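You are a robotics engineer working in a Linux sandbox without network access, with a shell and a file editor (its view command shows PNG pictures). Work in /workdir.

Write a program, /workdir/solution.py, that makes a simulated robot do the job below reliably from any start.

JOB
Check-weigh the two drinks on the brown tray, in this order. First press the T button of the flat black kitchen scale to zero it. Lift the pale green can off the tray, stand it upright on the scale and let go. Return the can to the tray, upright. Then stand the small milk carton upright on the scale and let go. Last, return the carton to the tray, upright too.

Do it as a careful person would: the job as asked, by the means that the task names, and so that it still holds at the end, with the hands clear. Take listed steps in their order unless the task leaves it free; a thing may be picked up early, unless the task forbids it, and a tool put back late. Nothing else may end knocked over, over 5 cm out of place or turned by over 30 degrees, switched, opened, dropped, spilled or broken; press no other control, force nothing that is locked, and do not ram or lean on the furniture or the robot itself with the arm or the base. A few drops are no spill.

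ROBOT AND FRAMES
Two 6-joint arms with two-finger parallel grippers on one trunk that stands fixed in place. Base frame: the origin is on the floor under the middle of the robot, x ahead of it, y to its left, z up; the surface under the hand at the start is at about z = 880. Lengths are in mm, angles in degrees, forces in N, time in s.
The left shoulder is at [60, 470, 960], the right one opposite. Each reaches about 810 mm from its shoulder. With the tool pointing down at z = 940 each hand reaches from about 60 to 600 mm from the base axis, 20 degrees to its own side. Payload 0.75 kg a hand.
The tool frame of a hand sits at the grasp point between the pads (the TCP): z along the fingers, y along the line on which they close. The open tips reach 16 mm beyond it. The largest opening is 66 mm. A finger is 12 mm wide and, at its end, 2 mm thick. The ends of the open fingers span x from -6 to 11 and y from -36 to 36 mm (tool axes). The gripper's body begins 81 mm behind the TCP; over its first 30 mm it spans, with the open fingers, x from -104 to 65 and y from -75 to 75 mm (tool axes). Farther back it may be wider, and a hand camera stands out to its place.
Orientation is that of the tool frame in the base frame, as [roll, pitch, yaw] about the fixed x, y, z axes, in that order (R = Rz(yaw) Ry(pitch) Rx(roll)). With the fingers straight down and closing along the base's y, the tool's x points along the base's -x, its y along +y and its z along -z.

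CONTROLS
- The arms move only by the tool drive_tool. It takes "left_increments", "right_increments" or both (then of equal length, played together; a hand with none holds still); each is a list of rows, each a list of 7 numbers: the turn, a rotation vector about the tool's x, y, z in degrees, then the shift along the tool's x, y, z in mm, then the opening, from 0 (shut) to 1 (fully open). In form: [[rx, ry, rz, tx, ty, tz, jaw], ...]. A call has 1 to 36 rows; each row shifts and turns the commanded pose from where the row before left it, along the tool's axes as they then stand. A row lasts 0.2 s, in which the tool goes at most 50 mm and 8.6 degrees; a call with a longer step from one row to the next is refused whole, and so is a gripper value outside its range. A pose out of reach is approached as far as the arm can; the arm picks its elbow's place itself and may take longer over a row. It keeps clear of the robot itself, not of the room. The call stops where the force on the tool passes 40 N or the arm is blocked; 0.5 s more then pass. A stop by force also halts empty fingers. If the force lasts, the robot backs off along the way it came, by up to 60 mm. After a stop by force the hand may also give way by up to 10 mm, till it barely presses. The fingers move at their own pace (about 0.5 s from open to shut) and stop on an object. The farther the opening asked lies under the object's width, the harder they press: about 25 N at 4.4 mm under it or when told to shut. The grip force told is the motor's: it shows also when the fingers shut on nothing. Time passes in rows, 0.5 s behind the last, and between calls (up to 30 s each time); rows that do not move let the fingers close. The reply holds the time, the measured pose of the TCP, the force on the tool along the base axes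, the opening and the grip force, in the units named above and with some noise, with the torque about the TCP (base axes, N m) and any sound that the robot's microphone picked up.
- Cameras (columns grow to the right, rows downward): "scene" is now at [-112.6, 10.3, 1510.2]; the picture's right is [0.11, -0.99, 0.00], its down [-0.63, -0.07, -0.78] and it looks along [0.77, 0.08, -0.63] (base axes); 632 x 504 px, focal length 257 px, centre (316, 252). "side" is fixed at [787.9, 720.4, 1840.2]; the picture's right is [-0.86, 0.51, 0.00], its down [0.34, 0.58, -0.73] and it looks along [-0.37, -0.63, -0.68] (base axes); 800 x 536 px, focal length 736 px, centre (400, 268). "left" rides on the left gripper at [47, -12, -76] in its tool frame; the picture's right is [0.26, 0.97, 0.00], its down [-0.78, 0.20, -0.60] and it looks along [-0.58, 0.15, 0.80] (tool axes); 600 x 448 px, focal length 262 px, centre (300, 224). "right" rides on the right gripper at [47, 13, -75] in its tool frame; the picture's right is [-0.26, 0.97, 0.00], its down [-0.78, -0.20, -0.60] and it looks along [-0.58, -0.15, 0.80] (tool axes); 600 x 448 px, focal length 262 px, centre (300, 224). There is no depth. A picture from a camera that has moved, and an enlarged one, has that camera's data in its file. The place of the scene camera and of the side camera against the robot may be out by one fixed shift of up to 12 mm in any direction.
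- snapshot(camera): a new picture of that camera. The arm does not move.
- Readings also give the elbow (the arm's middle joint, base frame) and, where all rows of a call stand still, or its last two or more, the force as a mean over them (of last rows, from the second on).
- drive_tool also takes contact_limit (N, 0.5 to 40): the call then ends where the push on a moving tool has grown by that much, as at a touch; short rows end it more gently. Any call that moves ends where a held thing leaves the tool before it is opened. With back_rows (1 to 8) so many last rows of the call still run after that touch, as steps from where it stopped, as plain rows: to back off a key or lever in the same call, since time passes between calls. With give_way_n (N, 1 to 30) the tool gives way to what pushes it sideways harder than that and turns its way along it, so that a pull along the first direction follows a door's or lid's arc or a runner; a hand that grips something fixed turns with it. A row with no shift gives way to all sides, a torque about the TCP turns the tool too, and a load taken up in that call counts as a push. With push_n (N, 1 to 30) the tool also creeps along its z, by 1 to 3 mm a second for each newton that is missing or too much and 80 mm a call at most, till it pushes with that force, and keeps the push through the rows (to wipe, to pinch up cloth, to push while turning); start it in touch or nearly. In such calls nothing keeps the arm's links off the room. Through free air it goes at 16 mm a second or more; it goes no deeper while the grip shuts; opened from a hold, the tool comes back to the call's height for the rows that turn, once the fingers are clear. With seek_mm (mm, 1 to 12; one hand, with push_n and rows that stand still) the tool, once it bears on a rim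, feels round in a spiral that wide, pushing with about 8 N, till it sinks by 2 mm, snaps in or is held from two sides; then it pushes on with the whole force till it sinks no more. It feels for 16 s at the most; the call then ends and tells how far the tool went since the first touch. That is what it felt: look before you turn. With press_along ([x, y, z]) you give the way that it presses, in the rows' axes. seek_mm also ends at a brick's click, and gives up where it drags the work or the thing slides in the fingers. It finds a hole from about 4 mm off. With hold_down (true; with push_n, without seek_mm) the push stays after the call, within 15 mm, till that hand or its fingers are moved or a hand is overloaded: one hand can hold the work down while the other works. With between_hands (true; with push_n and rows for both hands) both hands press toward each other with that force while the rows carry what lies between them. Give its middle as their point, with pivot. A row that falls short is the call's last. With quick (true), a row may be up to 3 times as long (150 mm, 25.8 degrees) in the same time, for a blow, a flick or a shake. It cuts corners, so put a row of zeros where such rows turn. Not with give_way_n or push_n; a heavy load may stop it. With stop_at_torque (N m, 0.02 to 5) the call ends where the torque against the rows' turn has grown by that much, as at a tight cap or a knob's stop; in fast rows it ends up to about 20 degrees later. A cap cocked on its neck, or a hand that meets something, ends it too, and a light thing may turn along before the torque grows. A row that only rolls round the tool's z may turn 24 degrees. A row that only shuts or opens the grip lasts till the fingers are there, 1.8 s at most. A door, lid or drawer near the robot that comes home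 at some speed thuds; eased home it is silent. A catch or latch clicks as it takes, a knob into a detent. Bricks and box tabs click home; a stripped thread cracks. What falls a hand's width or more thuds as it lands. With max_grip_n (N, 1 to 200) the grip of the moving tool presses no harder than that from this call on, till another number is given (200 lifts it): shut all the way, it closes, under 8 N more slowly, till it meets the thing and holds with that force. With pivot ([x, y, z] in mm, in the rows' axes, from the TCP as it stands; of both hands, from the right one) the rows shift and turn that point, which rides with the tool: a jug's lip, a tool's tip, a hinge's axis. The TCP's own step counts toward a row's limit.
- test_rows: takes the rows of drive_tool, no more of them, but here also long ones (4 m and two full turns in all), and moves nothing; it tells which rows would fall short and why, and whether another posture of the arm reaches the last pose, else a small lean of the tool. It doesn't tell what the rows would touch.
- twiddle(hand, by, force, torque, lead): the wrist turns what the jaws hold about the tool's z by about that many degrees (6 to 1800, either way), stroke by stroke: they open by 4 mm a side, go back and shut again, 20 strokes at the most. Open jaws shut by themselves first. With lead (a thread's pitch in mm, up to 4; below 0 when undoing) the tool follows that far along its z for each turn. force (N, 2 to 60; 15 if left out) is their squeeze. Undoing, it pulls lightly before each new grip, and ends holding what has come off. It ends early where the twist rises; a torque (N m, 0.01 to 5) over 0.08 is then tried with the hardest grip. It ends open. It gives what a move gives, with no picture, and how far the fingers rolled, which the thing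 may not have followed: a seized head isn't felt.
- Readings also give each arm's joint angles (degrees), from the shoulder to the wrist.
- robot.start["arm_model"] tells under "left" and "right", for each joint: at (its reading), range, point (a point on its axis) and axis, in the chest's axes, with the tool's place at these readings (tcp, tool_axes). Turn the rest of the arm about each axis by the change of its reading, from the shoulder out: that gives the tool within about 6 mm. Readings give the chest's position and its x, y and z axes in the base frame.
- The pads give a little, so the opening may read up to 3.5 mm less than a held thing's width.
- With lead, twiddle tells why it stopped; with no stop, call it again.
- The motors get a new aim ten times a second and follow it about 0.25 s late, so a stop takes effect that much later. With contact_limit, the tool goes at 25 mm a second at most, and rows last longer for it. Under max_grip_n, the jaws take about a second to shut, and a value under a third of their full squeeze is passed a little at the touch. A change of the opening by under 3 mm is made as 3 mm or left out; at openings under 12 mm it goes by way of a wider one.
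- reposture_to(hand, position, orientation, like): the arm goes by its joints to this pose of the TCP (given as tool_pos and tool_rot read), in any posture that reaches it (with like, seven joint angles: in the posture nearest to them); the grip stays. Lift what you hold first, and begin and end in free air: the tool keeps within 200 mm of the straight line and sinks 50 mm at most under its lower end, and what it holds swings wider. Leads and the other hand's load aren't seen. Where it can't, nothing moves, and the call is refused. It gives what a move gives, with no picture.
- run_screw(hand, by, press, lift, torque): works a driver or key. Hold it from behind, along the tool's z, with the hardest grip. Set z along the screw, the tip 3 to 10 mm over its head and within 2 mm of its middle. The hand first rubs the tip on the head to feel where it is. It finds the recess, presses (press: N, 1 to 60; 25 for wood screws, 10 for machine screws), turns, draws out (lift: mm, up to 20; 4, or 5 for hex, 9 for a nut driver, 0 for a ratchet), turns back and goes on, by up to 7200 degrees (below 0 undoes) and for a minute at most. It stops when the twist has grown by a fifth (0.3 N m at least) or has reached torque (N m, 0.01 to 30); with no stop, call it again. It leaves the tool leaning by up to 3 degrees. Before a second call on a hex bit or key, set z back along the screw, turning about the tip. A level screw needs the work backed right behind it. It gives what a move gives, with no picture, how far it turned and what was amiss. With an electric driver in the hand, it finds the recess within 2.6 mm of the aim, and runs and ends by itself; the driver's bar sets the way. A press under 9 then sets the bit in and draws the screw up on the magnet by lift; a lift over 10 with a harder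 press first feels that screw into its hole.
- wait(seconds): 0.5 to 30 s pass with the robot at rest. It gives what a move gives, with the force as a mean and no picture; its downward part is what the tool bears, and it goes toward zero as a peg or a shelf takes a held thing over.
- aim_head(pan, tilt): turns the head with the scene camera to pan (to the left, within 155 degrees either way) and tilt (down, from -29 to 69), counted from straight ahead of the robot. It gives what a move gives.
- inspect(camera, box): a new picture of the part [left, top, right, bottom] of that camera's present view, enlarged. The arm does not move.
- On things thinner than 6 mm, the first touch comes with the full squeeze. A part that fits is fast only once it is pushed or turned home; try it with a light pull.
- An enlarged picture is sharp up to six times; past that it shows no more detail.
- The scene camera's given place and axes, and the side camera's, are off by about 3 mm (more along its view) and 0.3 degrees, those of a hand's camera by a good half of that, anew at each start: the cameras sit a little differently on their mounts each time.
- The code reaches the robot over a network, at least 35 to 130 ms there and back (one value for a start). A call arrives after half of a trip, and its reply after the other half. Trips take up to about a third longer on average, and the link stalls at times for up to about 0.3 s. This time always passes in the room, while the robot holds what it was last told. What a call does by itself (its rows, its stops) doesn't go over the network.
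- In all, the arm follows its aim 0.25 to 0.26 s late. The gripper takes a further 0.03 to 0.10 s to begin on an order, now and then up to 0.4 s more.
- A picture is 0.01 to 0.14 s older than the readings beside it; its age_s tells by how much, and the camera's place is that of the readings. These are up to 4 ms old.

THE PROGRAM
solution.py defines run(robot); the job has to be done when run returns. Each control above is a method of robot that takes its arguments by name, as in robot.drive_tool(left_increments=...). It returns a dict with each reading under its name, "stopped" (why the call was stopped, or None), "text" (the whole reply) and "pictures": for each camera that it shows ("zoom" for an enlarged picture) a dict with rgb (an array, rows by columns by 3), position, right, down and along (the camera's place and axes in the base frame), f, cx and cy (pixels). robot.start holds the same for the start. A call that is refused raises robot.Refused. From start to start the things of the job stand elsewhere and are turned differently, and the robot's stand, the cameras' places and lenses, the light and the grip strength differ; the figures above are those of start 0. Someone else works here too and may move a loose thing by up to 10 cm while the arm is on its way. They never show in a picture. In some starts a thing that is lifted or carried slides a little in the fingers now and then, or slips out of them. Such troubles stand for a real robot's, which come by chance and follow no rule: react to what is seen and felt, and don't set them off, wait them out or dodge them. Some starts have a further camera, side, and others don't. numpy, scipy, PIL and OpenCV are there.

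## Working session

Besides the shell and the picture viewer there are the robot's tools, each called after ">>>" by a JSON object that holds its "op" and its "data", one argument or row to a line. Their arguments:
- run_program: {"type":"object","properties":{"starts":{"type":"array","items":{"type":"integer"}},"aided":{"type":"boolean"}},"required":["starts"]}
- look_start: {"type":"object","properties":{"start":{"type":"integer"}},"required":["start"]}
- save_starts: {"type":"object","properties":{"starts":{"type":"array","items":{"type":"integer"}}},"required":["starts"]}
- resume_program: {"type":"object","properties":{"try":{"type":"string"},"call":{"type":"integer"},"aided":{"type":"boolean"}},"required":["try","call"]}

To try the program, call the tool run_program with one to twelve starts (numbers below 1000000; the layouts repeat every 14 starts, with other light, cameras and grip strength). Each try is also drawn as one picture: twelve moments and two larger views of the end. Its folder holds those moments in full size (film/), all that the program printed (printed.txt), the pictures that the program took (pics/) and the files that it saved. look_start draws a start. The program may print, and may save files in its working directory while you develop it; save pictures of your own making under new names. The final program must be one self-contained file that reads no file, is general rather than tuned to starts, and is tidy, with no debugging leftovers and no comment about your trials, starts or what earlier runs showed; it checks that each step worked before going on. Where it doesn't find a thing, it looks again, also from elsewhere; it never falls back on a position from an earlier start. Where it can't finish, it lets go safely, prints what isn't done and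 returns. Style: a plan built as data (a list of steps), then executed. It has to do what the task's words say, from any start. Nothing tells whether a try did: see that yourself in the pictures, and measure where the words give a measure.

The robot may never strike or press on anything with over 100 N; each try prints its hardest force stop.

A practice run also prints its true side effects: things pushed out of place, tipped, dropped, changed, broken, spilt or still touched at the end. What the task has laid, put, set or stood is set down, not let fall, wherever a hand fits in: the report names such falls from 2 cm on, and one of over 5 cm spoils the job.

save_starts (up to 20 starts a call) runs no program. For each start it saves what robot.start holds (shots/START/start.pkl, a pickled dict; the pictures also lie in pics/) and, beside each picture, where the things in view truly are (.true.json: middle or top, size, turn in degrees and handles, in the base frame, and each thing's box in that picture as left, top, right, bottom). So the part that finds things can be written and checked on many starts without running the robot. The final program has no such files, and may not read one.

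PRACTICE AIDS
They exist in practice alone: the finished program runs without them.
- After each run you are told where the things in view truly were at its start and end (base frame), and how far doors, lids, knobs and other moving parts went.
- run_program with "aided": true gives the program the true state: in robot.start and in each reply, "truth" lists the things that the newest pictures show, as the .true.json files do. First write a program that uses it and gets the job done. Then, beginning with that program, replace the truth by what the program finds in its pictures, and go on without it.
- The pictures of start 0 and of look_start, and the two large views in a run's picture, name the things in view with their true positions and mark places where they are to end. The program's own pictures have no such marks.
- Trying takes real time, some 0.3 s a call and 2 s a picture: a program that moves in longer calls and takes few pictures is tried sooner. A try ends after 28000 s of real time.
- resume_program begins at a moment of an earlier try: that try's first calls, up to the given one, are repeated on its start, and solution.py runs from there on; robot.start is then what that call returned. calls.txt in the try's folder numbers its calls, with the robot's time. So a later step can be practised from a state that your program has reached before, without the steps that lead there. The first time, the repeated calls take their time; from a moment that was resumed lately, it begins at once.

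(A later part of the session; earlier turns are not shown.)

```bash
cd /workdir && ls && wc -l src/*.py && ls runs | tail -12 && cat runs/025_start2/printed.txt | tail -30
```

```text
build.sh
dev
dump.py
mont.py
pics
runs
shots
solution.py
src
src_bak1
src_bak2
start0
v
   89 src/00_head.py
  264 src/10_motion.py
  144 src/20_shapes.py
  212 src/30_vision.py
  271 src/40_plan.py
  178 src/50_room.py
  460 src/60_job.py
 1618 total
024_start219
024_start220
024_start221
024_start222
025_start1
025_start2
025_start3
025_start4
025_start5
025_start6
025_start7
025_start8
Stopped: no hand can bring the carton to the scale. Not done: stand the carton on the scale and let go; return the carton to the tray; check that both drinks stand on the tray.
```

```bash
cd /workdir && cat src/00_head.py src/10_motion.py
```

```text
"""Check-weigh a can and a milk carton from a tray on a kitchen scale.

Lengths are in mm and angles in degrees, in the robot's base frame unless said otherwise.
"""
import itertools
import math
from collections import namedtuple

import cv2
import numpy as np
from scipy.spatial.transform import Rotation

UP = np.array([0.0, 0.0, 1.0])


class Trouble(Exception):
    """A step cannot be finished."""


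class Setback(Trouble):
    """One attempt at a step has failed; another may work."""


# ---------------------------------------------------------------- geometry

Pose = namedtuple("Pose", "p R")
ORIGIN = Pose(np.zeros(3), np.eye(3))


def unit(v):
    return v / np.linalg.norm(v, axis=-1, keepdims=True)


def turn(vector):
    """Rotation matrix of a rotation vector in degrees."""
    return cv2.Rodrigues(np.radians(np.asarray(vector, float)))[0]


def turn_of(R):
    """Rotation vector, in degrees, of a rotation matrix."""
    return Rotation.from_matrix(R).as_rotvec(degrees=True)


def wrap(angle, period=360.0):
    return (angle + period / 2) % period - period / 2


def heading(v):
    return math.degrees(math.atan2(v[1], v[0]))


def level(azimuth):
    return np.array([math.cos(math.radians(azimuth)), math.sin(math.radians(azimuth)), 0.0])


def pointing(azimuth, tilt):
    """Tool axes with the fingers closing level, leaning by tilt from straight down toward azimuth."""
    z = level(azimuth) * math.sin(math.radians(tilt)) - UP * math.cos(math.radians(tilt))
    y = level(azimuth + 90)
    return np.column_stack([np.cross(y, z), y, z])


def shifted(pose, by):
    return Pose(pose.p + by, pose.R)


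def compose(frame, pose):
    return Pose(frame.p + frame.R @ pose.p, frame.R @ pose.R)


def relative(frame, pose):
    return Pose(frame.R.T @ (pose.p - frame.p), frame.R.T @ pose.R)


def apart(a, b):
    """Level distance between two points."""
    return math.hypot(a[0] - b[0], a[1] - b[1])


def blend(a, b, share):
    return Pose(a.p + share * (b.p - a.p), turn(share * turn_of(b.R @ a.R.T)) @ a.R)


def between(a, b, step, degrees):
    """Evenly spaced poses after a, up to and with b."""
    n = max(1, math.ceil(np.linalg.norm(b.p - a.p) / step), math.ceil(np.linalg.norm(turn_of(b.R @ a.R.T)) / degrees))
    return [blend(a, b, k / n) for k in range(1, n + 1)]


# ---------------------------------------------------------------- the arms

JOINTS = [0, 1, 3, 4, 5, 6]         # of the seven that are told, these move
FULL_OPENING = 66.0
SOFTNESS = 0.0004                   # degrees that a joint gives for each N mm


class Link:
    """Passes calls to the robot; keeps the newest readings and counts the clicks that were heard."""

    def __init__(self, robot):
        self.robot, self.reading, self.clicks = robot, robot.start, 0

    def call(self, name, **arguments):
        reply = getattr(self.robot, name)(**arguments)
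        if "left_tool_pos" in reply:
            self.reading = reply
        self.clicks += sum(line.startswith("heard") and "click" in line for line in reply["text"].splitlines())
        return reply

    def picture(self, camera):
        return self.call("snapshot", camera=camera)["pictures"][camera]


class Chain:
    """Kinematics of one arm, from the model that the robot tells."""

    def __init__(self, start, hand):
        model = start["arm_model"][hand]
        chest, axes = np.array(start["chest position"]), np.array(start["chest axes"])
        self.at = np.array(model["at"])[JOINTS]
        self.range = np.array(model["range"])[JOINTS]
        self.points = chest + np.array(model["point"])[JOINTS] @ axes
        self.axes = unit(np.array(model["axis"])[JOINTS] @ axes)
        self.shoulder, elbow, wrist = self.points[[1, 2, 4]]
        self.upper, self.fore = np.linalg.norm(elbow - self.shoulder), np.linalg.norm(wrist - elbow)
        self.hand = np.linalg.norm(chest + np.array(model["tcp"]) @ axes - wrist)
        self.rest = self._arm_angles(wrist)
        self.waist_sense = np.sign(self.axes[0, 2])

    def wrist(self, pose):
        return pose.p - pose.R[:, 2] * self.hand

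    def stretch(self, pose):
        return np.linalg.norm(self.wrist(pose) - self.shoulder)

    def _arm_angles(self, wrist):
        """Heading, lean of the upper arm and bend of the elbow that bring the wrist there."""
        v = wrist - self.shoulder
        d = np.linalg.norm(v)
        inner = math.acos(np.clip((self.upper ** 2 + d * d - self.fore ** 2) / (2 * self.upper * d), -1, 1))
        bend = math.acos(np.clip((d * d - self.upper ** 2 - self.fore ** 2) / (2 * self.upper * self.fore), -1, 1))
        return np.array([heading(v), math.degrees(math.acos(v[2] / d) - inner), math.degrees(bend)])

    def arm_joints(self, pose):
        """The three joints that place the wrist."""
        change = wrap(self._arm_angles(self.wrist(pose)) - self.rest)
        return self.at[:3] + change * [self.waist_sense, 1, 1]

    def limbs(self, pose):
        """Directions of the elbow's axis, the upper arm and the forearm."""
        azimuth, lean, bend = self._arm_angles(self.wrist(pose))
        upper, fore = (level(azimuth) * math.sin(a) + UP * math.cos(a) for a in np.radians([lean, lean + bend]))
        return level(azimuth + 90), upper, fore

    def wrist_angles(self, pose):
        """Bend between the forearm and the tool (singular at zero), and the forearm's roll."""
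        across, _, fore = self.limbs(pose)
        z = pose.R[:, 2]
        return math.degrees(math.acos(np.clip(fore @ z, -1, 1))), heading([z @ np.cross(across, fore), z @ across])

    def joint_lines(self, pose):
        """The six joints' axes, and a point on each."""
        across, upper, fore = self.limbs(pose)
        z, wrist = pose.R[:, 2], self.wrist(pose)
        return (np.array([UP, across, across, fore, unit(np.cross(fore, z) + 1e-9 * across), z]),
                np.array([self.shoulder, self.shoulder, self.shoulder + self.upper * upper, wrist, wrist, wrist]))

    def offset(self, pose, change):
        """The pose after the first three joints have turned on by change."""
        axes, points = self.joint_lines(pose)
        for joint in (2, 1, 0):
            R = turn(axes[joint] * change[joint] * (self.waist_sense if joint == 0 else 1))
            pose = Pose(points[joint] + R @ (pose.p - points[joint]), R @ pose.R)
        return pose

    def within_reach(self, pose):
        """The pose, drawn in toward the shoulder if the arm would have to be straight."""
        v = self.wrist(pose) - self.shoulder
        allowed = math.sqrt(max((self.upper + self.fore - 4) ** 2 - v[2] ** 2, 0))
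        return shifted(pose, -max(0.0, math.hypot(v[0], v[1]) - allowed) * level(heading(v)))

    def swing(self, a, b):
        """Poses from a to b on the way round the shoulder, which keeps the wrist in reach and unwound."""
        ends = []
        for pose in (a, b):
            wrist = self.wrist(pose) - self.shoulder
            back = turn(-heading(wrist) * UP)
            ends.append((heading(wrist), Pose(back @ wrist, back @ pose.R)))
        (first, near), (last, far) = ends
        n = math.ceil(max(np.linalg.norm(b.p - a.p) / 30, np.linalg.norm(turn_of(b.R @ a.R.T)) / 5, 1))
        poses = []
        for share in np.arange(1, n + 1) / n:
            round_by = turn((first + share * wrap(last - first)) * UP)
            R = round_by @ turn(share * turn_of(far.R @ near.R.T)) @ near.R
            poses.append(Pose(self.shoulder + round_by @ (near.p + share * (far.p - near.p)) + R[:, 2] * self.hand, R))
        return poses


class Bearings:
    """Where a hand truly is against its readings, learnt from what its camera sees of things whose place is known.

    The unknowns are an offset of each joint and a shift of the head's camera.
    """
    SPREAD = np.array([1.0, 0.7, 0.6, 2.5, 2.0, 2.0, 9.0, 9.0, 5.0])

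    def __init__(self, chain):
        self.chain, self.offsets, self.sightings = chain, np.zeros(9), []

    @property
    def shift(self):
        return self.offsets[6:]

    def slopes(self, read, point):
        """Shift of a point that rides with the hand, and the hand's turn, for a unit of each unknown."""
        axes, points = self.chain.joint_lines(read)
        return np.block([[np.cross(np.radians(axes), point - points).T, np.eye(3)], [axes.T, np.zeros((3, 3))]])

    def true(self, read):
        error = self.slopes(read, read.p) @ self.offsets
        return Pose(read.p + error[:3], turn(error[3:]) @ read.R)

    def read(self, true):
        read = true
        for _ in range(4):
            error = self.slopes(read, read.p) @ self.offsets
            read = Pose(true.p - error[:3], turn(-error[3:]) @ true.R)
        return read

    def add(self, read, seen, known, turn_counts):
        """At this reading a frame was seen at one pose, and is known to be at another."""
        weights = np.array([0.25, 0.25, 0.33, 0.8, 0.8, 0.7 * turn_counts])
        miss = np.r_[known.p - seen.p, turn_of(known.R @ seen.R.T)]
        self.sightings.append((self.slopes(read, seen.p) * weights[:, None], miss * weights))
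        trust = np.ones(len(self.sightings))
        for _ in range(6):
            normal = np.diag(self.SPREAD ** -2.0) + sum(t * A.T @ A for t, (A, _) in zip(trust, self.sightings))
            self.offsets = np.linalg.solve(normal, sum(t * A.T @ b for t, (A, b) in zip(trust, self.sightings)))
            trust = np.array([1 / (1 + np.sum((b - A @ self.offsets) ** 2) / 9) ** 2 for A, b in self.sightings])


class Arm:
    """Moves one hand. The joints stick, so each is commanded ahead by the lag it has shown in that direction."""

    def __init__(self, link, hand):
        self.link, self.hand = link, hand
        self.chain = Chain(link.reading, hand)
        self.bearings = Bearings(self.chain)
        self.command, self.command_known = self.read, False
        self.jaw, self.load = 1.0, 0.0
        self.learnt = np.zeros((3, 2))          # correction of the lag: joint by direction (falling, rising)

    def reading(self, name):
        return self.link.reading[f"{self.hand}_{name}"]

    @property
    def read(self):
        """The tool's pose as the motors tell it."""
        return Pose(np.array(self.reading("tool_pos")),
                    Rotation.from_euler("xyz", self.reading("tool_rot"), degrees=True).as_matrix())

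    @property
    def pose(self):
        """The tool's pose in the room."""
        return self.bearings.true(self.read)

    @property
    def width(self):
        return self.reading("gripper_width")

    def lags(self, read):
        """Lag of each arm joint in both directions; it grows with the weight that the joint holds out."""
        lift = np.interp(apart(self.chain.wrist(read), self.chain.shoulder), [150, 410, 540], [0.7, 1.5, 2.4])
        sag = [[SOFTNESS * self.load * apart(read.p, point)] for point in self.chain.joint_lines(read)[1][1:3]]
        return np.array([[-0.15, 0.15], [-lift, 0.4], [-0.35, 0.35]]) - [[0], *sag] + self.learnt

    def drive(self, commands, **options):
        """Play these commanded poses, a row each."""
        rows, poses, last = [], [], self.command
        for command in commands:
            for pose in between(last, self.chain.within_reach(command), 46, 8):
                step = relative(last, pose)
                rows.append([float(v) for v in (*turn_of(step.R), *step.p, self.jaw)])
                poses.append(pose)
                last = pose
        for first in range(0, len(rows), 36):
            batch = rows[first:first + 36]
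            stopped = self.link.call("drive_tool", **{self.hand + "_increments": batch}, **options)["stopped"]
            if stopped:
                self.command, self.command_known = self.read, False
                raise Setback(f"the {self.hand} arm was stopped: {stopped}")
            self.command = poses[first + len(batch) - 1]

    def paced(self, waypoints, step, degrees):
        """Readings to pass on straight lines through these poses, a row apart; the start and the end are gentle."""
        poses = [self.pose]
        for waypoint in waypoints:
            poses += between(poses[-1], waypoint, step / 4, degrees / 4)
        reads = [self.read] + [self.chain.within_reach(self.bearings.read(pose)) for pose in poses[1:]]
        shifts = np.linalg.norm(np.diff([read.p for read in reads], axis=0), axis=1)
        turns = np.array([np.linalg.norm(turn_of(b.R @ a.R.T)) for a, b in zip(reads, reads[1:])])
        # The straighter the arm, the larger the force that is read from the joints' drag, so the slower they go.
        bends = np.abs(np.diff([self.chain.arm_joints(read) for read in reads], axis=0)).max(1)
        bends *= np.interp([self.chain.stretch(read) for read in reads[1:]], [540, 595], [1, 2.5])
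        rows = np.r_[0, np.cumsum(np.max([shifts / step, turns / degrees, bends / degrees], axis=0) + 1e-6)]
        strides = np.ones(math.ceil(rows[-1]) + 1)
        strides[[0, -1]] = 0.5
        path = [self.read]
        for place in np.interp(np.cumsum(strides) / strides.sum() * rows[-1], rows, np.arange(len(rows))):
            first = min(int(place), len(reads) - 2)
            path.append(blend(reads[first], reads[first + 1], place - first))
        return path

    def follow(self, waypoints, step=25.0, degrees=5.0, settle=True):
        """Go through these poses in the room; settling takes the strain off the joints."""
        path = self.paced(waypoints, step, degrees)
        joints = [self.chain.arm_joints(read) for read in path]
        sense, turned_at, commands = np.zeros(3), joints[0].copy(), []
        for read, q in zip(path[1:], joints[1:]):
            moved = np.abs(q - turned_at) > 0.04
            sense[moved], turned_at[moved] = np.sign(q - turned_at)[moved], q[moved]
            lags = self.lags(read)
            commands.append(self.chain.offset(read, lags.mean(1) + sense * (lags[:, 1] - lags[:, 0]) / 2))
        slack = [self.chain.offset(path[-1], lags.mean(1))] if settle else []
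        self.drive(commands + [commands[-1]] * 2 + slack)
        short = np.clip(joints[-1] - self.chain.arm_joints(self.read), -0.6, 0.6)
        for joint in np.flatnonzero(sense):
            self.learnt[joint, int(sense[joint] > 0)] += 0.8 * short[joint]

    def travel(self, pose):
        """A longer move through free air."""
        self.follow(self.chain.swing(self.pose, pose), step=40, degrees=7)

    def reset_command(self):
        """Name the commanded pose outright; after a stop it is not known exactly. In free air only."""
        self.command = self.read
        self.link.call("reposture_to", hand=self.hand, position=self.reading("tool_pos"),
                       orientation=self.reading("tool_rot"), like=self.reading("joint angles"))
        self.command_known, self.learnt = True, np.zeros((3, 2))

    def set_jaws(self, opening, force=200, rows=5):
        self.jaw = opening
        self.drive([self.command] * rows, max_grip_n=force)

    def bearing_force(self):
        """Upward force on the resting tool, with the joints' friction in it."""
        return self.reading("mean force")[2]

    def sink(self, depth, way=-UP):
        """Command the tool lower, from where it was last commanded."""
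        lower = shifted(self.command, depth * way)
        self.drive(between(self.command, lower, 2.0, 5) + [lower] * 3)
```

```bash
cd /workdir && cat src/60_job.py
```

```text
# ---------------------------------------------------------------- the hands

FINGERTIP = np.array([4.0, 0.0, 19.0])      # the point of the shut fingers that is aimed at a button
GRIP_FORCE = {Can: 9, Carton: 14}
HELD_WIDTH = {Can: (53.0, 64.5), Carton: (48.0, 61.0)}
LIGHT_TOUCH, FIRM_TOUCH = 3.5, 10.0
SIGHT_SCORE = {Scale: 0.5, Carton: 0.42, Can: 0.44}
ATTEMPTS = 8


class Hand(Arm):
    """An arm with its camera and its gripper."""

    def __init__(self, link, hand):
        super().__init__(link, hand)
        side = np.sign(self.chain.shoulder[1])
        self.rest = Pose(self.chain.shoulder + [150, -100 * side, 160], pointing(-25 * side, 0))
        self.mount = mount_error(link.reading["pictures"][hand], self.read, self.width)[0]

    def park(self):
        if np.linalg.norm(self.pose.p - self.rest.p) > 30:
            self.travel(self.rest)
        if not self.command_known:
            self.reset_command()

    def inner_view(self):
        """A new picture of the hand's camera, placed in the tool frame."""
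        view = View(self.link.picture(self.hand))
        view.move(shifted(relative(self.read, ORIGIN), self.mount))
        return view

    def view(self):
        """A new picture of what lies beyond the fingers, placed in the room."""
        view = self.inner_view()
        hide_fingers(view, self.width)
        view.move(self.pose)
        return view

    def overlook(self, point):
        """Go and take a picture of what stands round a point, and come back; None if that is out of reach."""
        for tilt in (15, 30, 45):
            R = pointing(heading(point - self.chain.shoulder), tilt)
            pose = Pose(point + 50 * UP - R @ [-55, 0, 240], R)
            if posture_cost(self, pose) < 10:
                self.travel(pose)
                view = self.view()
                self.park()
                return view
        return None

    def sight(self, shape, expected, radius, known=None):
        """Where the hand's camera sees a thing near its expected pose. Its known place corrects the bearings."""
        step, coarse = radius / 9, radius > 15
        fit = search(self.view(), shape.edges, turned_poses(expected, (-5, 0, 5) if shape.symmetry and coarse else (0,)),
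                     grid((radius, step), (radius, step), (0.7 * radius, step)),
                     [20, 20, 20, 3, 3, 6 if shape.symmetry else 0], max(1.0, step / 2), tries=6)
        if fit.score < SIGHT_SCORE[shape] or fit.seen < (0.25 if coarse else 0.12):
            raise Setback(f"the {self.hand} hand does not see the {shape.name} where it was")
        mark = Pose(shape.mark, np.eye(3))
        from_hand = relative(self.pose, compose(fit.pose, mark))
        if known:
            self.bearings.add(self.read, compose(self.read, from_hand), compose(known, mark), shape is not Can)
        seen = compose(self.pose, from_hand)
        R = turn(heading(seen.R[:, 0]) * UP)
        return Pose(seen.p - R @ shape.mark, R)

    def trim(self, target):
        """Bring the fingers in line with the target across their closing direction, by the waist alone."""
        for _ in range(3):
            miss = (target.p - self.pose.p) @ target.R[:, 1]
            if abs(miss) < 1.0:
                break
            lever = np.cross(UP, self.read.p - self.chain.shoulder) @ target.R[:, 1]
            change = math.degrees(miss / lever) * self.chain.waist_sense
            self.drive([self.chain.offset(self.command, [change, 0, 0])] * 3)

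    @property
    def lowest(self):
        return self.pose.p[2] + (HAND @ self.pose.R[2]).min()

    @property
    def pinches(self):
        return self.jaw < 1 and self.width > 40 and self.reading("finger_force") > 2

    def grip(self, drink):
        self.set_jaws(0.5, GRIP_FORCE[drink], rows=7)
        low, high = HELD_WIDTH[drink]
        if not low <= self.width <= high:
            raise Setback(f"the fingers did not close on the {drink.name}")
        self.load = drink.weight

    def let_go(self):
        """Open fully. The gripper ignores an order to open by under 3 mm, so then it squeezes first."""
        self.load = 0.0
        for _ in range(3):
            if 62 < self.width < FULL_OPENING - 1 and self.jaw < 1:
                self.set_jaws(0.0)
            self.set_jaws(1.0, rows=4)
            if self.width >= FULL_OPENING - 1:
                return
            self.set_jaws(0.0)
        raise Trouble(f"the {self.hand} gripper does not open")

    def feel_down(self, height):
        """Sink in small steps till a touch is felt, which is expected with the tool at this height.

        The joints' friction can feel like a light touch, so an early one has to be firm or to hold the hand up.
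        """
        free, overs = self.bearing_force(), [math.inf] * 4
        for _ in range(20):
            self.sink(3)
            free = min(free, self.bearing_force())
            overs.append(self.pose.p[2] - height)
            likely = overs[-1] < 3 or overs[-5] - overs[-1] < 1.5
            if self.bearing_force() - free > (LIGHT_TOUCH if likely else FIRM_TOUCH) or overs[-1] < -7:
                break

    def clear_off(self):
        """Put down whatever is held, rise straight out from among the things, and park."""
        if self.load and self.pinches:
            self.feel_down(self.pose.p[2] - 30)
        self.let_go()
        pose = self.pose
        rise = WORKTOP + Scale.height + Can.height + 12 - self.lowest
        if rise > 0:
            first = min(rise, 60.0)
            back = -level(heading(pose.p - self.chain.shoulder)) * 0.4 * (rise - first)
            self.follow([shifted(pose, first * UP), shifted(pose, rise * UP + back)], step=10)
        self.park()


class Load:
    """A drink in a hand. Its hold is its pose in the tool frame, which the hand's camera keeps track of."""

    def __init__(self, hand, drink, seen, floor):
        self.hand, self.drink = hand, drink
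        self.hold = relative(hand.pose, Pose(np.array([*seen.p[:2], floor]), seen.R))
        self.tilt = self.first_tilt = self.upright_tilt
        self.pinch_height = np.interp(self.tilt, *drink.pinch_heights)
        self.fit = in_fingers(hand.inner_view(), drink, expected_fit(relative(hand.pose, seen)))
        self.bias = relative(self.fit.pose, self.hold)

    @property
    def upright_tilt(self):
        """The hand's tilt at which the drink is upright."""
        return heading(-self.hold.R[[2, 0], 2])

    @property
    def firm(self):
        """Whether the fingers still pinch it about where they should."""
        return ([0, 0, self.drink.pinch_depth] - self.hold.p) @ self.hold.R[:, 2] < self.pinch_height + 12

    @property
    def pose(self):
        return compose(self.hand.pose, self.hold)

    @property
    def lowest(self):
        return min(hull_of(self.drink, self.pose), key=lambda point: point[2])

    @property
    def spot(self):
        return Spot(self.pose.p, heading(self.hand.pose.R[:, 1]) - 90)

    def tool_pose(self, spot):
        R = pointing(spot.azimuth, self.tilt)
        return Pose(spot.p - [*R[:2] @ self.hold.p, (hull_of(self.drink, self.hold) @ R[2]).min()], R)

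    def bring_to(self, spot):
        """First up to the spot's height, then across."""
        for _ in range(3):
            short = spot.p[2] - self.lowest[2]
            if short > 3.5:
                self.hand.follow([shifted(self.hand.pose, short * UP)], step=7, settle=False)
        target = self.tool_pose(spot)
        if apart(target.p, self.hand.pose.p) > 5 or np.linalg.norm(turn_of(target.R @ self.hand.pose.R.T)) > 2:
            self.hand.follow([target], step=7, degrees=3, settle=False)

    def seen_hold(self):
        """The hold as a new picture shows it, or None if the drink cannot be made out."""
        fit = in_fingers(self.hand.inner_view(), self.drink, self.fit)
        if fit.score < 0.4:
            return None
        self.fit = fit
        return compose(fit.pose, self.bias)

    def has_shifted(self):
        """Look at the drink; if it has moved in the fingers, correct the hold."""
        if not self.hand.pinches:
            self.hand.set_jaws(0.5, GRIP_FORCE[self.drink])
        hold = self.seen_hold() or self.hold
        moves = (hull_of(self.drink, hold) - hull_of(self.drink, self.hold)) @ self.hand.pose.R[2]
        if self.hand.pinches and moves.min() > -4 and hold.R[:, 2] @ self.hold.R[:, 2] > math.cos(math.radians(5)):
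            return False
        self.hold = hold
        return True

    def regrip(self):
        """Take it afresh where it has come to rest, upright or leaning on an edge."""
        hand = self.hand
        hand.let_go()
        self.hold = self.seen_hold()
        if not self.hold:
            raise Setback(f"the {self.drink.name} has slipped out")
        pinch = self.hold.p + self.pinch_height * self.hold.R[:, 2]
        way = hand.pose.R @ (pinch - [1, 0, self.drink.pinch_depth])
        way[2] = max(way[2], WORKTOP + Tray.height + 4 - hand.lowest)
        before = self.pose
        hand.follow([shifted(hand.pose, way * [1, 1, 0]), shifted(hand.pose, way)], step=4)
        hand.grip(self.drink)
        self.hold = relative(hand.pose, before)
        self.fit = expected_fit(compose(self.hold, relative(self.bias, ORIGIN)))
        self.hold = self.seen_hold() or self.hold


# ---------------------------------------------------------------- the job

class Job:
    """The steps. Each begins and ends with the hands parked and the room freshly surveyed."""

    def __init__(self, robot):
        self.link = Link(robot)
        self.hands = {hand: Hand(self.link, hand) for hand in ("left", "right")}
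        self.room = Room(self.link, self.hands)
        self.homes = {}             # where each drink stood, in the tray's frame
        self.failed = []            # the grips that have not worked

    def look_round(self):
        for tries_left in (2, 1, 0):
            try:
                for hand in self.hands.values():
                    hand.clear_off()
                return self.room.survey()
            except Setback:
                if not tries_left:
                    raise

    def persist(self, attempt, worked):
        """Make attempts, and look round after each, till one has worked."""
        last = "it did not hold"
        for _ in range(ATTEMPTS):
            try:
                attempt()
            except Setback as setback:
                last = setback
                print(f"Trying again: {setback}.")
            self.look_round()
            if worked():
                return
        raise Trouble(last)

    # ---- getting ready

    def find_things(self):
        self.look_round()
        places = self.room.places
        self.homes = {drink: relative(places[Tray], places[drink]) for drink in DRINKS}

    def take_bearings(self, name):
        """Let a hand's camera see the nearest thing from three sides, while that thing stays put."""
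        hand, looks = self.hands[name], {}

        def attempt():
            hand.bearings = Bearings(hand.chain)
            places = self.room.places
            shape = min((Scale, *DRINKS), key=lambda shape: apart(places[shape].p, hand.chain.shoulder))
            place = looks["place"] = places[shape]
            looks["shape"] = shape
            radial = heading(place.p - hand.chain.shoulder)
            for side in (0, 1, -1):
                views = [Pose(place.p + (shape.height + 8) * UP - (200 if shape is Scale else 130) * R[:, 2], R)
                         for R in (pointing(radial + side * off, 42) for off in (38, 28, 18))]
                for pose in [pose for pose in views if posture_cost(hand, pose) < 10][:1]:
                    hand.travel(pose)
                    hand.sight(shape, place, 45, known=place)

        self.persist(attempt, lambda: len(hand.bearings.sightings) >= 2
                     and apart(self.room.places[looks["shape"]].p, looks["place"].p) < 6)

    # ---- the button

    def press_tare(self):
        clicks = []
        self.persist(lambda: clicks.append(self.press_once()), lambda: any(clicks))

    def press_once(self):
        scale = self.room.places[Scale]

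        def over_button(scale, R, back):
            return Pose(scale.p + scale.R @ Scale.button + 12 * UP - R @ FINGERTIP - back * R[:, 2], R)

        def cost(grip):
            hand, R = self.hands[grip.hand], pointing(grip.azimuth, grip.tilt)
            poses = [over_button(scale, R, back) for back in (0, 140)]
            room = min(gap(HAND @ R.T + pose.p, drink, self.room.places[drink]) for pose in poses for drink in DRINKS)
            if room < min(LEAST_GAPS):
                return math.inf
            return (max(posture_cost(hand, pose) for pose in poses) + crowding(room) + shunning(grip, self.failed)
                    + grip.tilt + 0.05 * apart(button, hand.chain.shoulder)
                    + 0.3 * abs(grip.azimuth - heading(button - hand.chain.shoulder)))

        button = scale.p + scale.R @ Scale.button
        grip = min((Grip(name, heading(button - hand.chain.shoulder) + off, tilt) for name, hand in self.hands.items()
                    for tilt in (18, 26, 34, 44) for off in (0, -20, 20, -40, 40)), key=cost)
        if cost(grip) == math.inf:
            raise Trouble("no hand reaches the T button")
        hand, R = self.hands[grip.hand], pointing(grip.azimuth, grip.tilt)
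        self.failed.append(grip)
        hand.jaw = 0.0
        hand.travel(over_button(scale, R, 140))
        seen = hand.sight(Scale, scale, 30)
        for back in (50, 8):
            hand.follow([over_button(seen, R, back)], step=15)
            seen = hand.sight(Scale, seen, 12)
        hand.follow([shifted(over_button(seen, R, 0), -5 * UP)], step=3, settle=False)
        clicks, free = self.link.clicks, hand.bearing_force()
        way = pointing(grip.azimuth, -20)[:, 2]         # a little inward, since the wrist gives outward
        for _ in range(10):
            hand.sink(3, way)
            if self.link.clicks > clicks:
                hand.sink(5, way)
                break
            if hand.bearing_force() - free > FIRM_TOUCH:
                break
        hand.follow([shifted(hand.pose, 25 * UP), over_button(seen, R, 140)], step=15)
        if self.link.clicks == clicks:
            raise Setback("the T button did not click")
        self.failed.clear()
        return True

    # ---- the drinks

    def stand(self, drink, base):
        self.persist(lambda: self.move_once(drink, base), lambda: self.room.stands_on(drink, base))

    def move_once(self, wanted, base):
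        """Make the next carry that brings a drink toward its base."""
        home = compose(self.room.places[Tray], self.homes[wanted]).p
        drink, leg = next_carry(self.hands, self.room.places, wanted, base, home, self.failed)
        hand = self.hands[leg.grip.hand]
        self.failed.append(leg.grip)
        load = self.take(hand, drink, leg.grip)
        self.failed.clear()
        self.set_down(load, self.carry(load, leg.route))

    def take(self, hand, drink, grip):
        place = self.room.places[drink]

        def at(pose_for, seen):
            off = wrap(heading(seen.R[:, 0]) - heading(place.R[:, 0]), 90) if drink is Carton else 0.0
            return pose_for(drink, seen.p, grip.azimuth + off, grip.tilt)

        hand.travel(at(look_pose, place))
        seen = hand.sight(drink, place, 24)
        if apart(seen.p, place.p) > 20:
            raise Setback(f"the {drink.name} has been moved")
        hover = at(hover_pose, seen)
        hand.follow([shifted(hover, np.interp(grip.tilt, [50, 74], [30, 8]) * UP - 30 * level(grip.azimuth))], step=15)
        seen = hand.sight(drink, seen, 12, known=place)
        hand.follow([at(hover_pose, seen)], step=8)
        seen = hand.sight(drink, seen, 8)
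        grasp = at(grasp_pose, seen)
        hand.trim(grasp)
        hand.follow([grasp], step=6)
        if hand.pose.p[2] - grasp.p[2] > 9:
            raise Setback(f"a finger has landed on the {drink.name}")
        hand.grip(drink)
        return Load(hand, drink, seen, place.p[2])

    def carry(self, load, route):
        """Follow a route, and take a new one when something is amiss. Returns the spot to set the drink down on."""
        base = self.room.support(route[-1].p)
        goal = relative(self.room.places[base], Pose(route[-1].p, np.eye(3)))
        for _ in range(2 * ATTEMPTS):
            if self.goes_well(load, route[:-1]):
                return route[-1]
            # A can that leans on an edge topples once it is let go; a carton stays, and may slide off a high grip.
            rests = load.lowest[2] < self.room.level(load.lowest) + 5
            if not load.hand.pinches or rests and load.drink is Carton:
                load.regrip()
            route = self.new_route(load, base, compose(self.room.places[base], goal).p)
            if not route:
                break
        here = load.spot
        return Spot(np.array([*here.p[:2], self.room.level(here.p)]), here.azimuth)

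    def goes_well(self, load, spots):
        """Carry from spot to spot till the drink shifts, the arm is stopped or something else has been moved."""
        for number, spot in enumerate(spots):
            try:
                load.bring_to(spot)
            except Setback:
                load.has_shifted()
                return False
            if load.has_shifted() or number in (0, len(spots) - 1) and self.room.glance(load.drink, load.pose):
                return False
        return True

    def new_route(self, load, base, goal):
        """On to the goal, or, with a poor hold, to the nearest good spot; with the drink as upright as can be."""
        planner, here = Planner(self.hands, self.room.places, load.drink, min(LEAST_GAPS)), load.spot
        near, upright = planner.points_near(here.p), load.upright_tilt
        choices = [(planner.points_on(base, goal), upright + lean) for lean in (0, -4, 4) if load.firm]
        choices += [(near, upright + side * lean) for lean in range(0, 25, 4) for side in (1, -1)]
        for points, tilt in choices + [(near, load.first_tilt)]:
            route = planner.onward(Grip(load.hand.hand, here.azimuth, tilt), here, points)
            if route:
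                load.tilt = tilt
                return route
        return None

    def set_down(self, load, spot):
        hand, drink = load.hand, load.drink
        hand.follow([shifted(load.tool_pose(spot), 9 * UP)], step=3, settle=False)
        hand.feel_down(load.tool_pose(spot).p[2])
        hand.follow([hand.pose])
        hand.let_go()
        rise = hover_pose(drink, *spot, load.tilt).p - grasp_pose(drink, *spot, load.tilt).p
        hand.follow([shifted(hand.pose, rise + 6 * UP)], step=6)
        hand.follow([look_pose(drink, *spot, load.tilt)], step=20)

    def check_tray(self):
        for drink in (Can, Carton):
            if not self.room.stands_on(drink, Tray):
                self.stand(drink, Tray)

    def give_up(self):
        """Put down whatever is held, and get the hands clear."""
        for hand in self.hands.values():
            try:
                hand.clear_off()
            except (Trouble, self.link.robot.Refused) as trouble:
                print(f"The {hand.hand} hand could not be cleared: {trouble}.")


Step = namedtuple("Step", "words action arguments")

PLAN = [
    Step("find the tray, the scale and the drinks", Job.find_things, ()),
    Step("take bearings with the left hand", Job.take_bearings, ("left",)),
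    Step("take bearings with the right hand", Job.take_bearings, ("right",)),
    Step("press the T button", Job.press_tare, ()),
    Step("stand the can on the scale and let go", Job.stand, (Can, Scale)),
    Step("return the can to the tray", Job.stand, (Can, Tray)),
    Step("stand the carton on the scale and let go", Job.stand, (Carton, Scale)),
    Step("return the carton to the tray", Job.stand, (Carton, Tray)),
    Step("check that both drinks stand on the tray", Job.check_tray, ()),
]


def run(robot):
    job = Job(robot)
    for number, step in enumerate(PLAN):
        try:
            step.action(job, *step.arguments)
        except (Trouble, robot.Refused) as trouble:
            job.give_up()
            print(f"Stopped: {trouble}. Not done: " + "; ".join(left.words for left in PLAN[number:]) + ".")
            return
        print(f"Done: {step.words}.")
```

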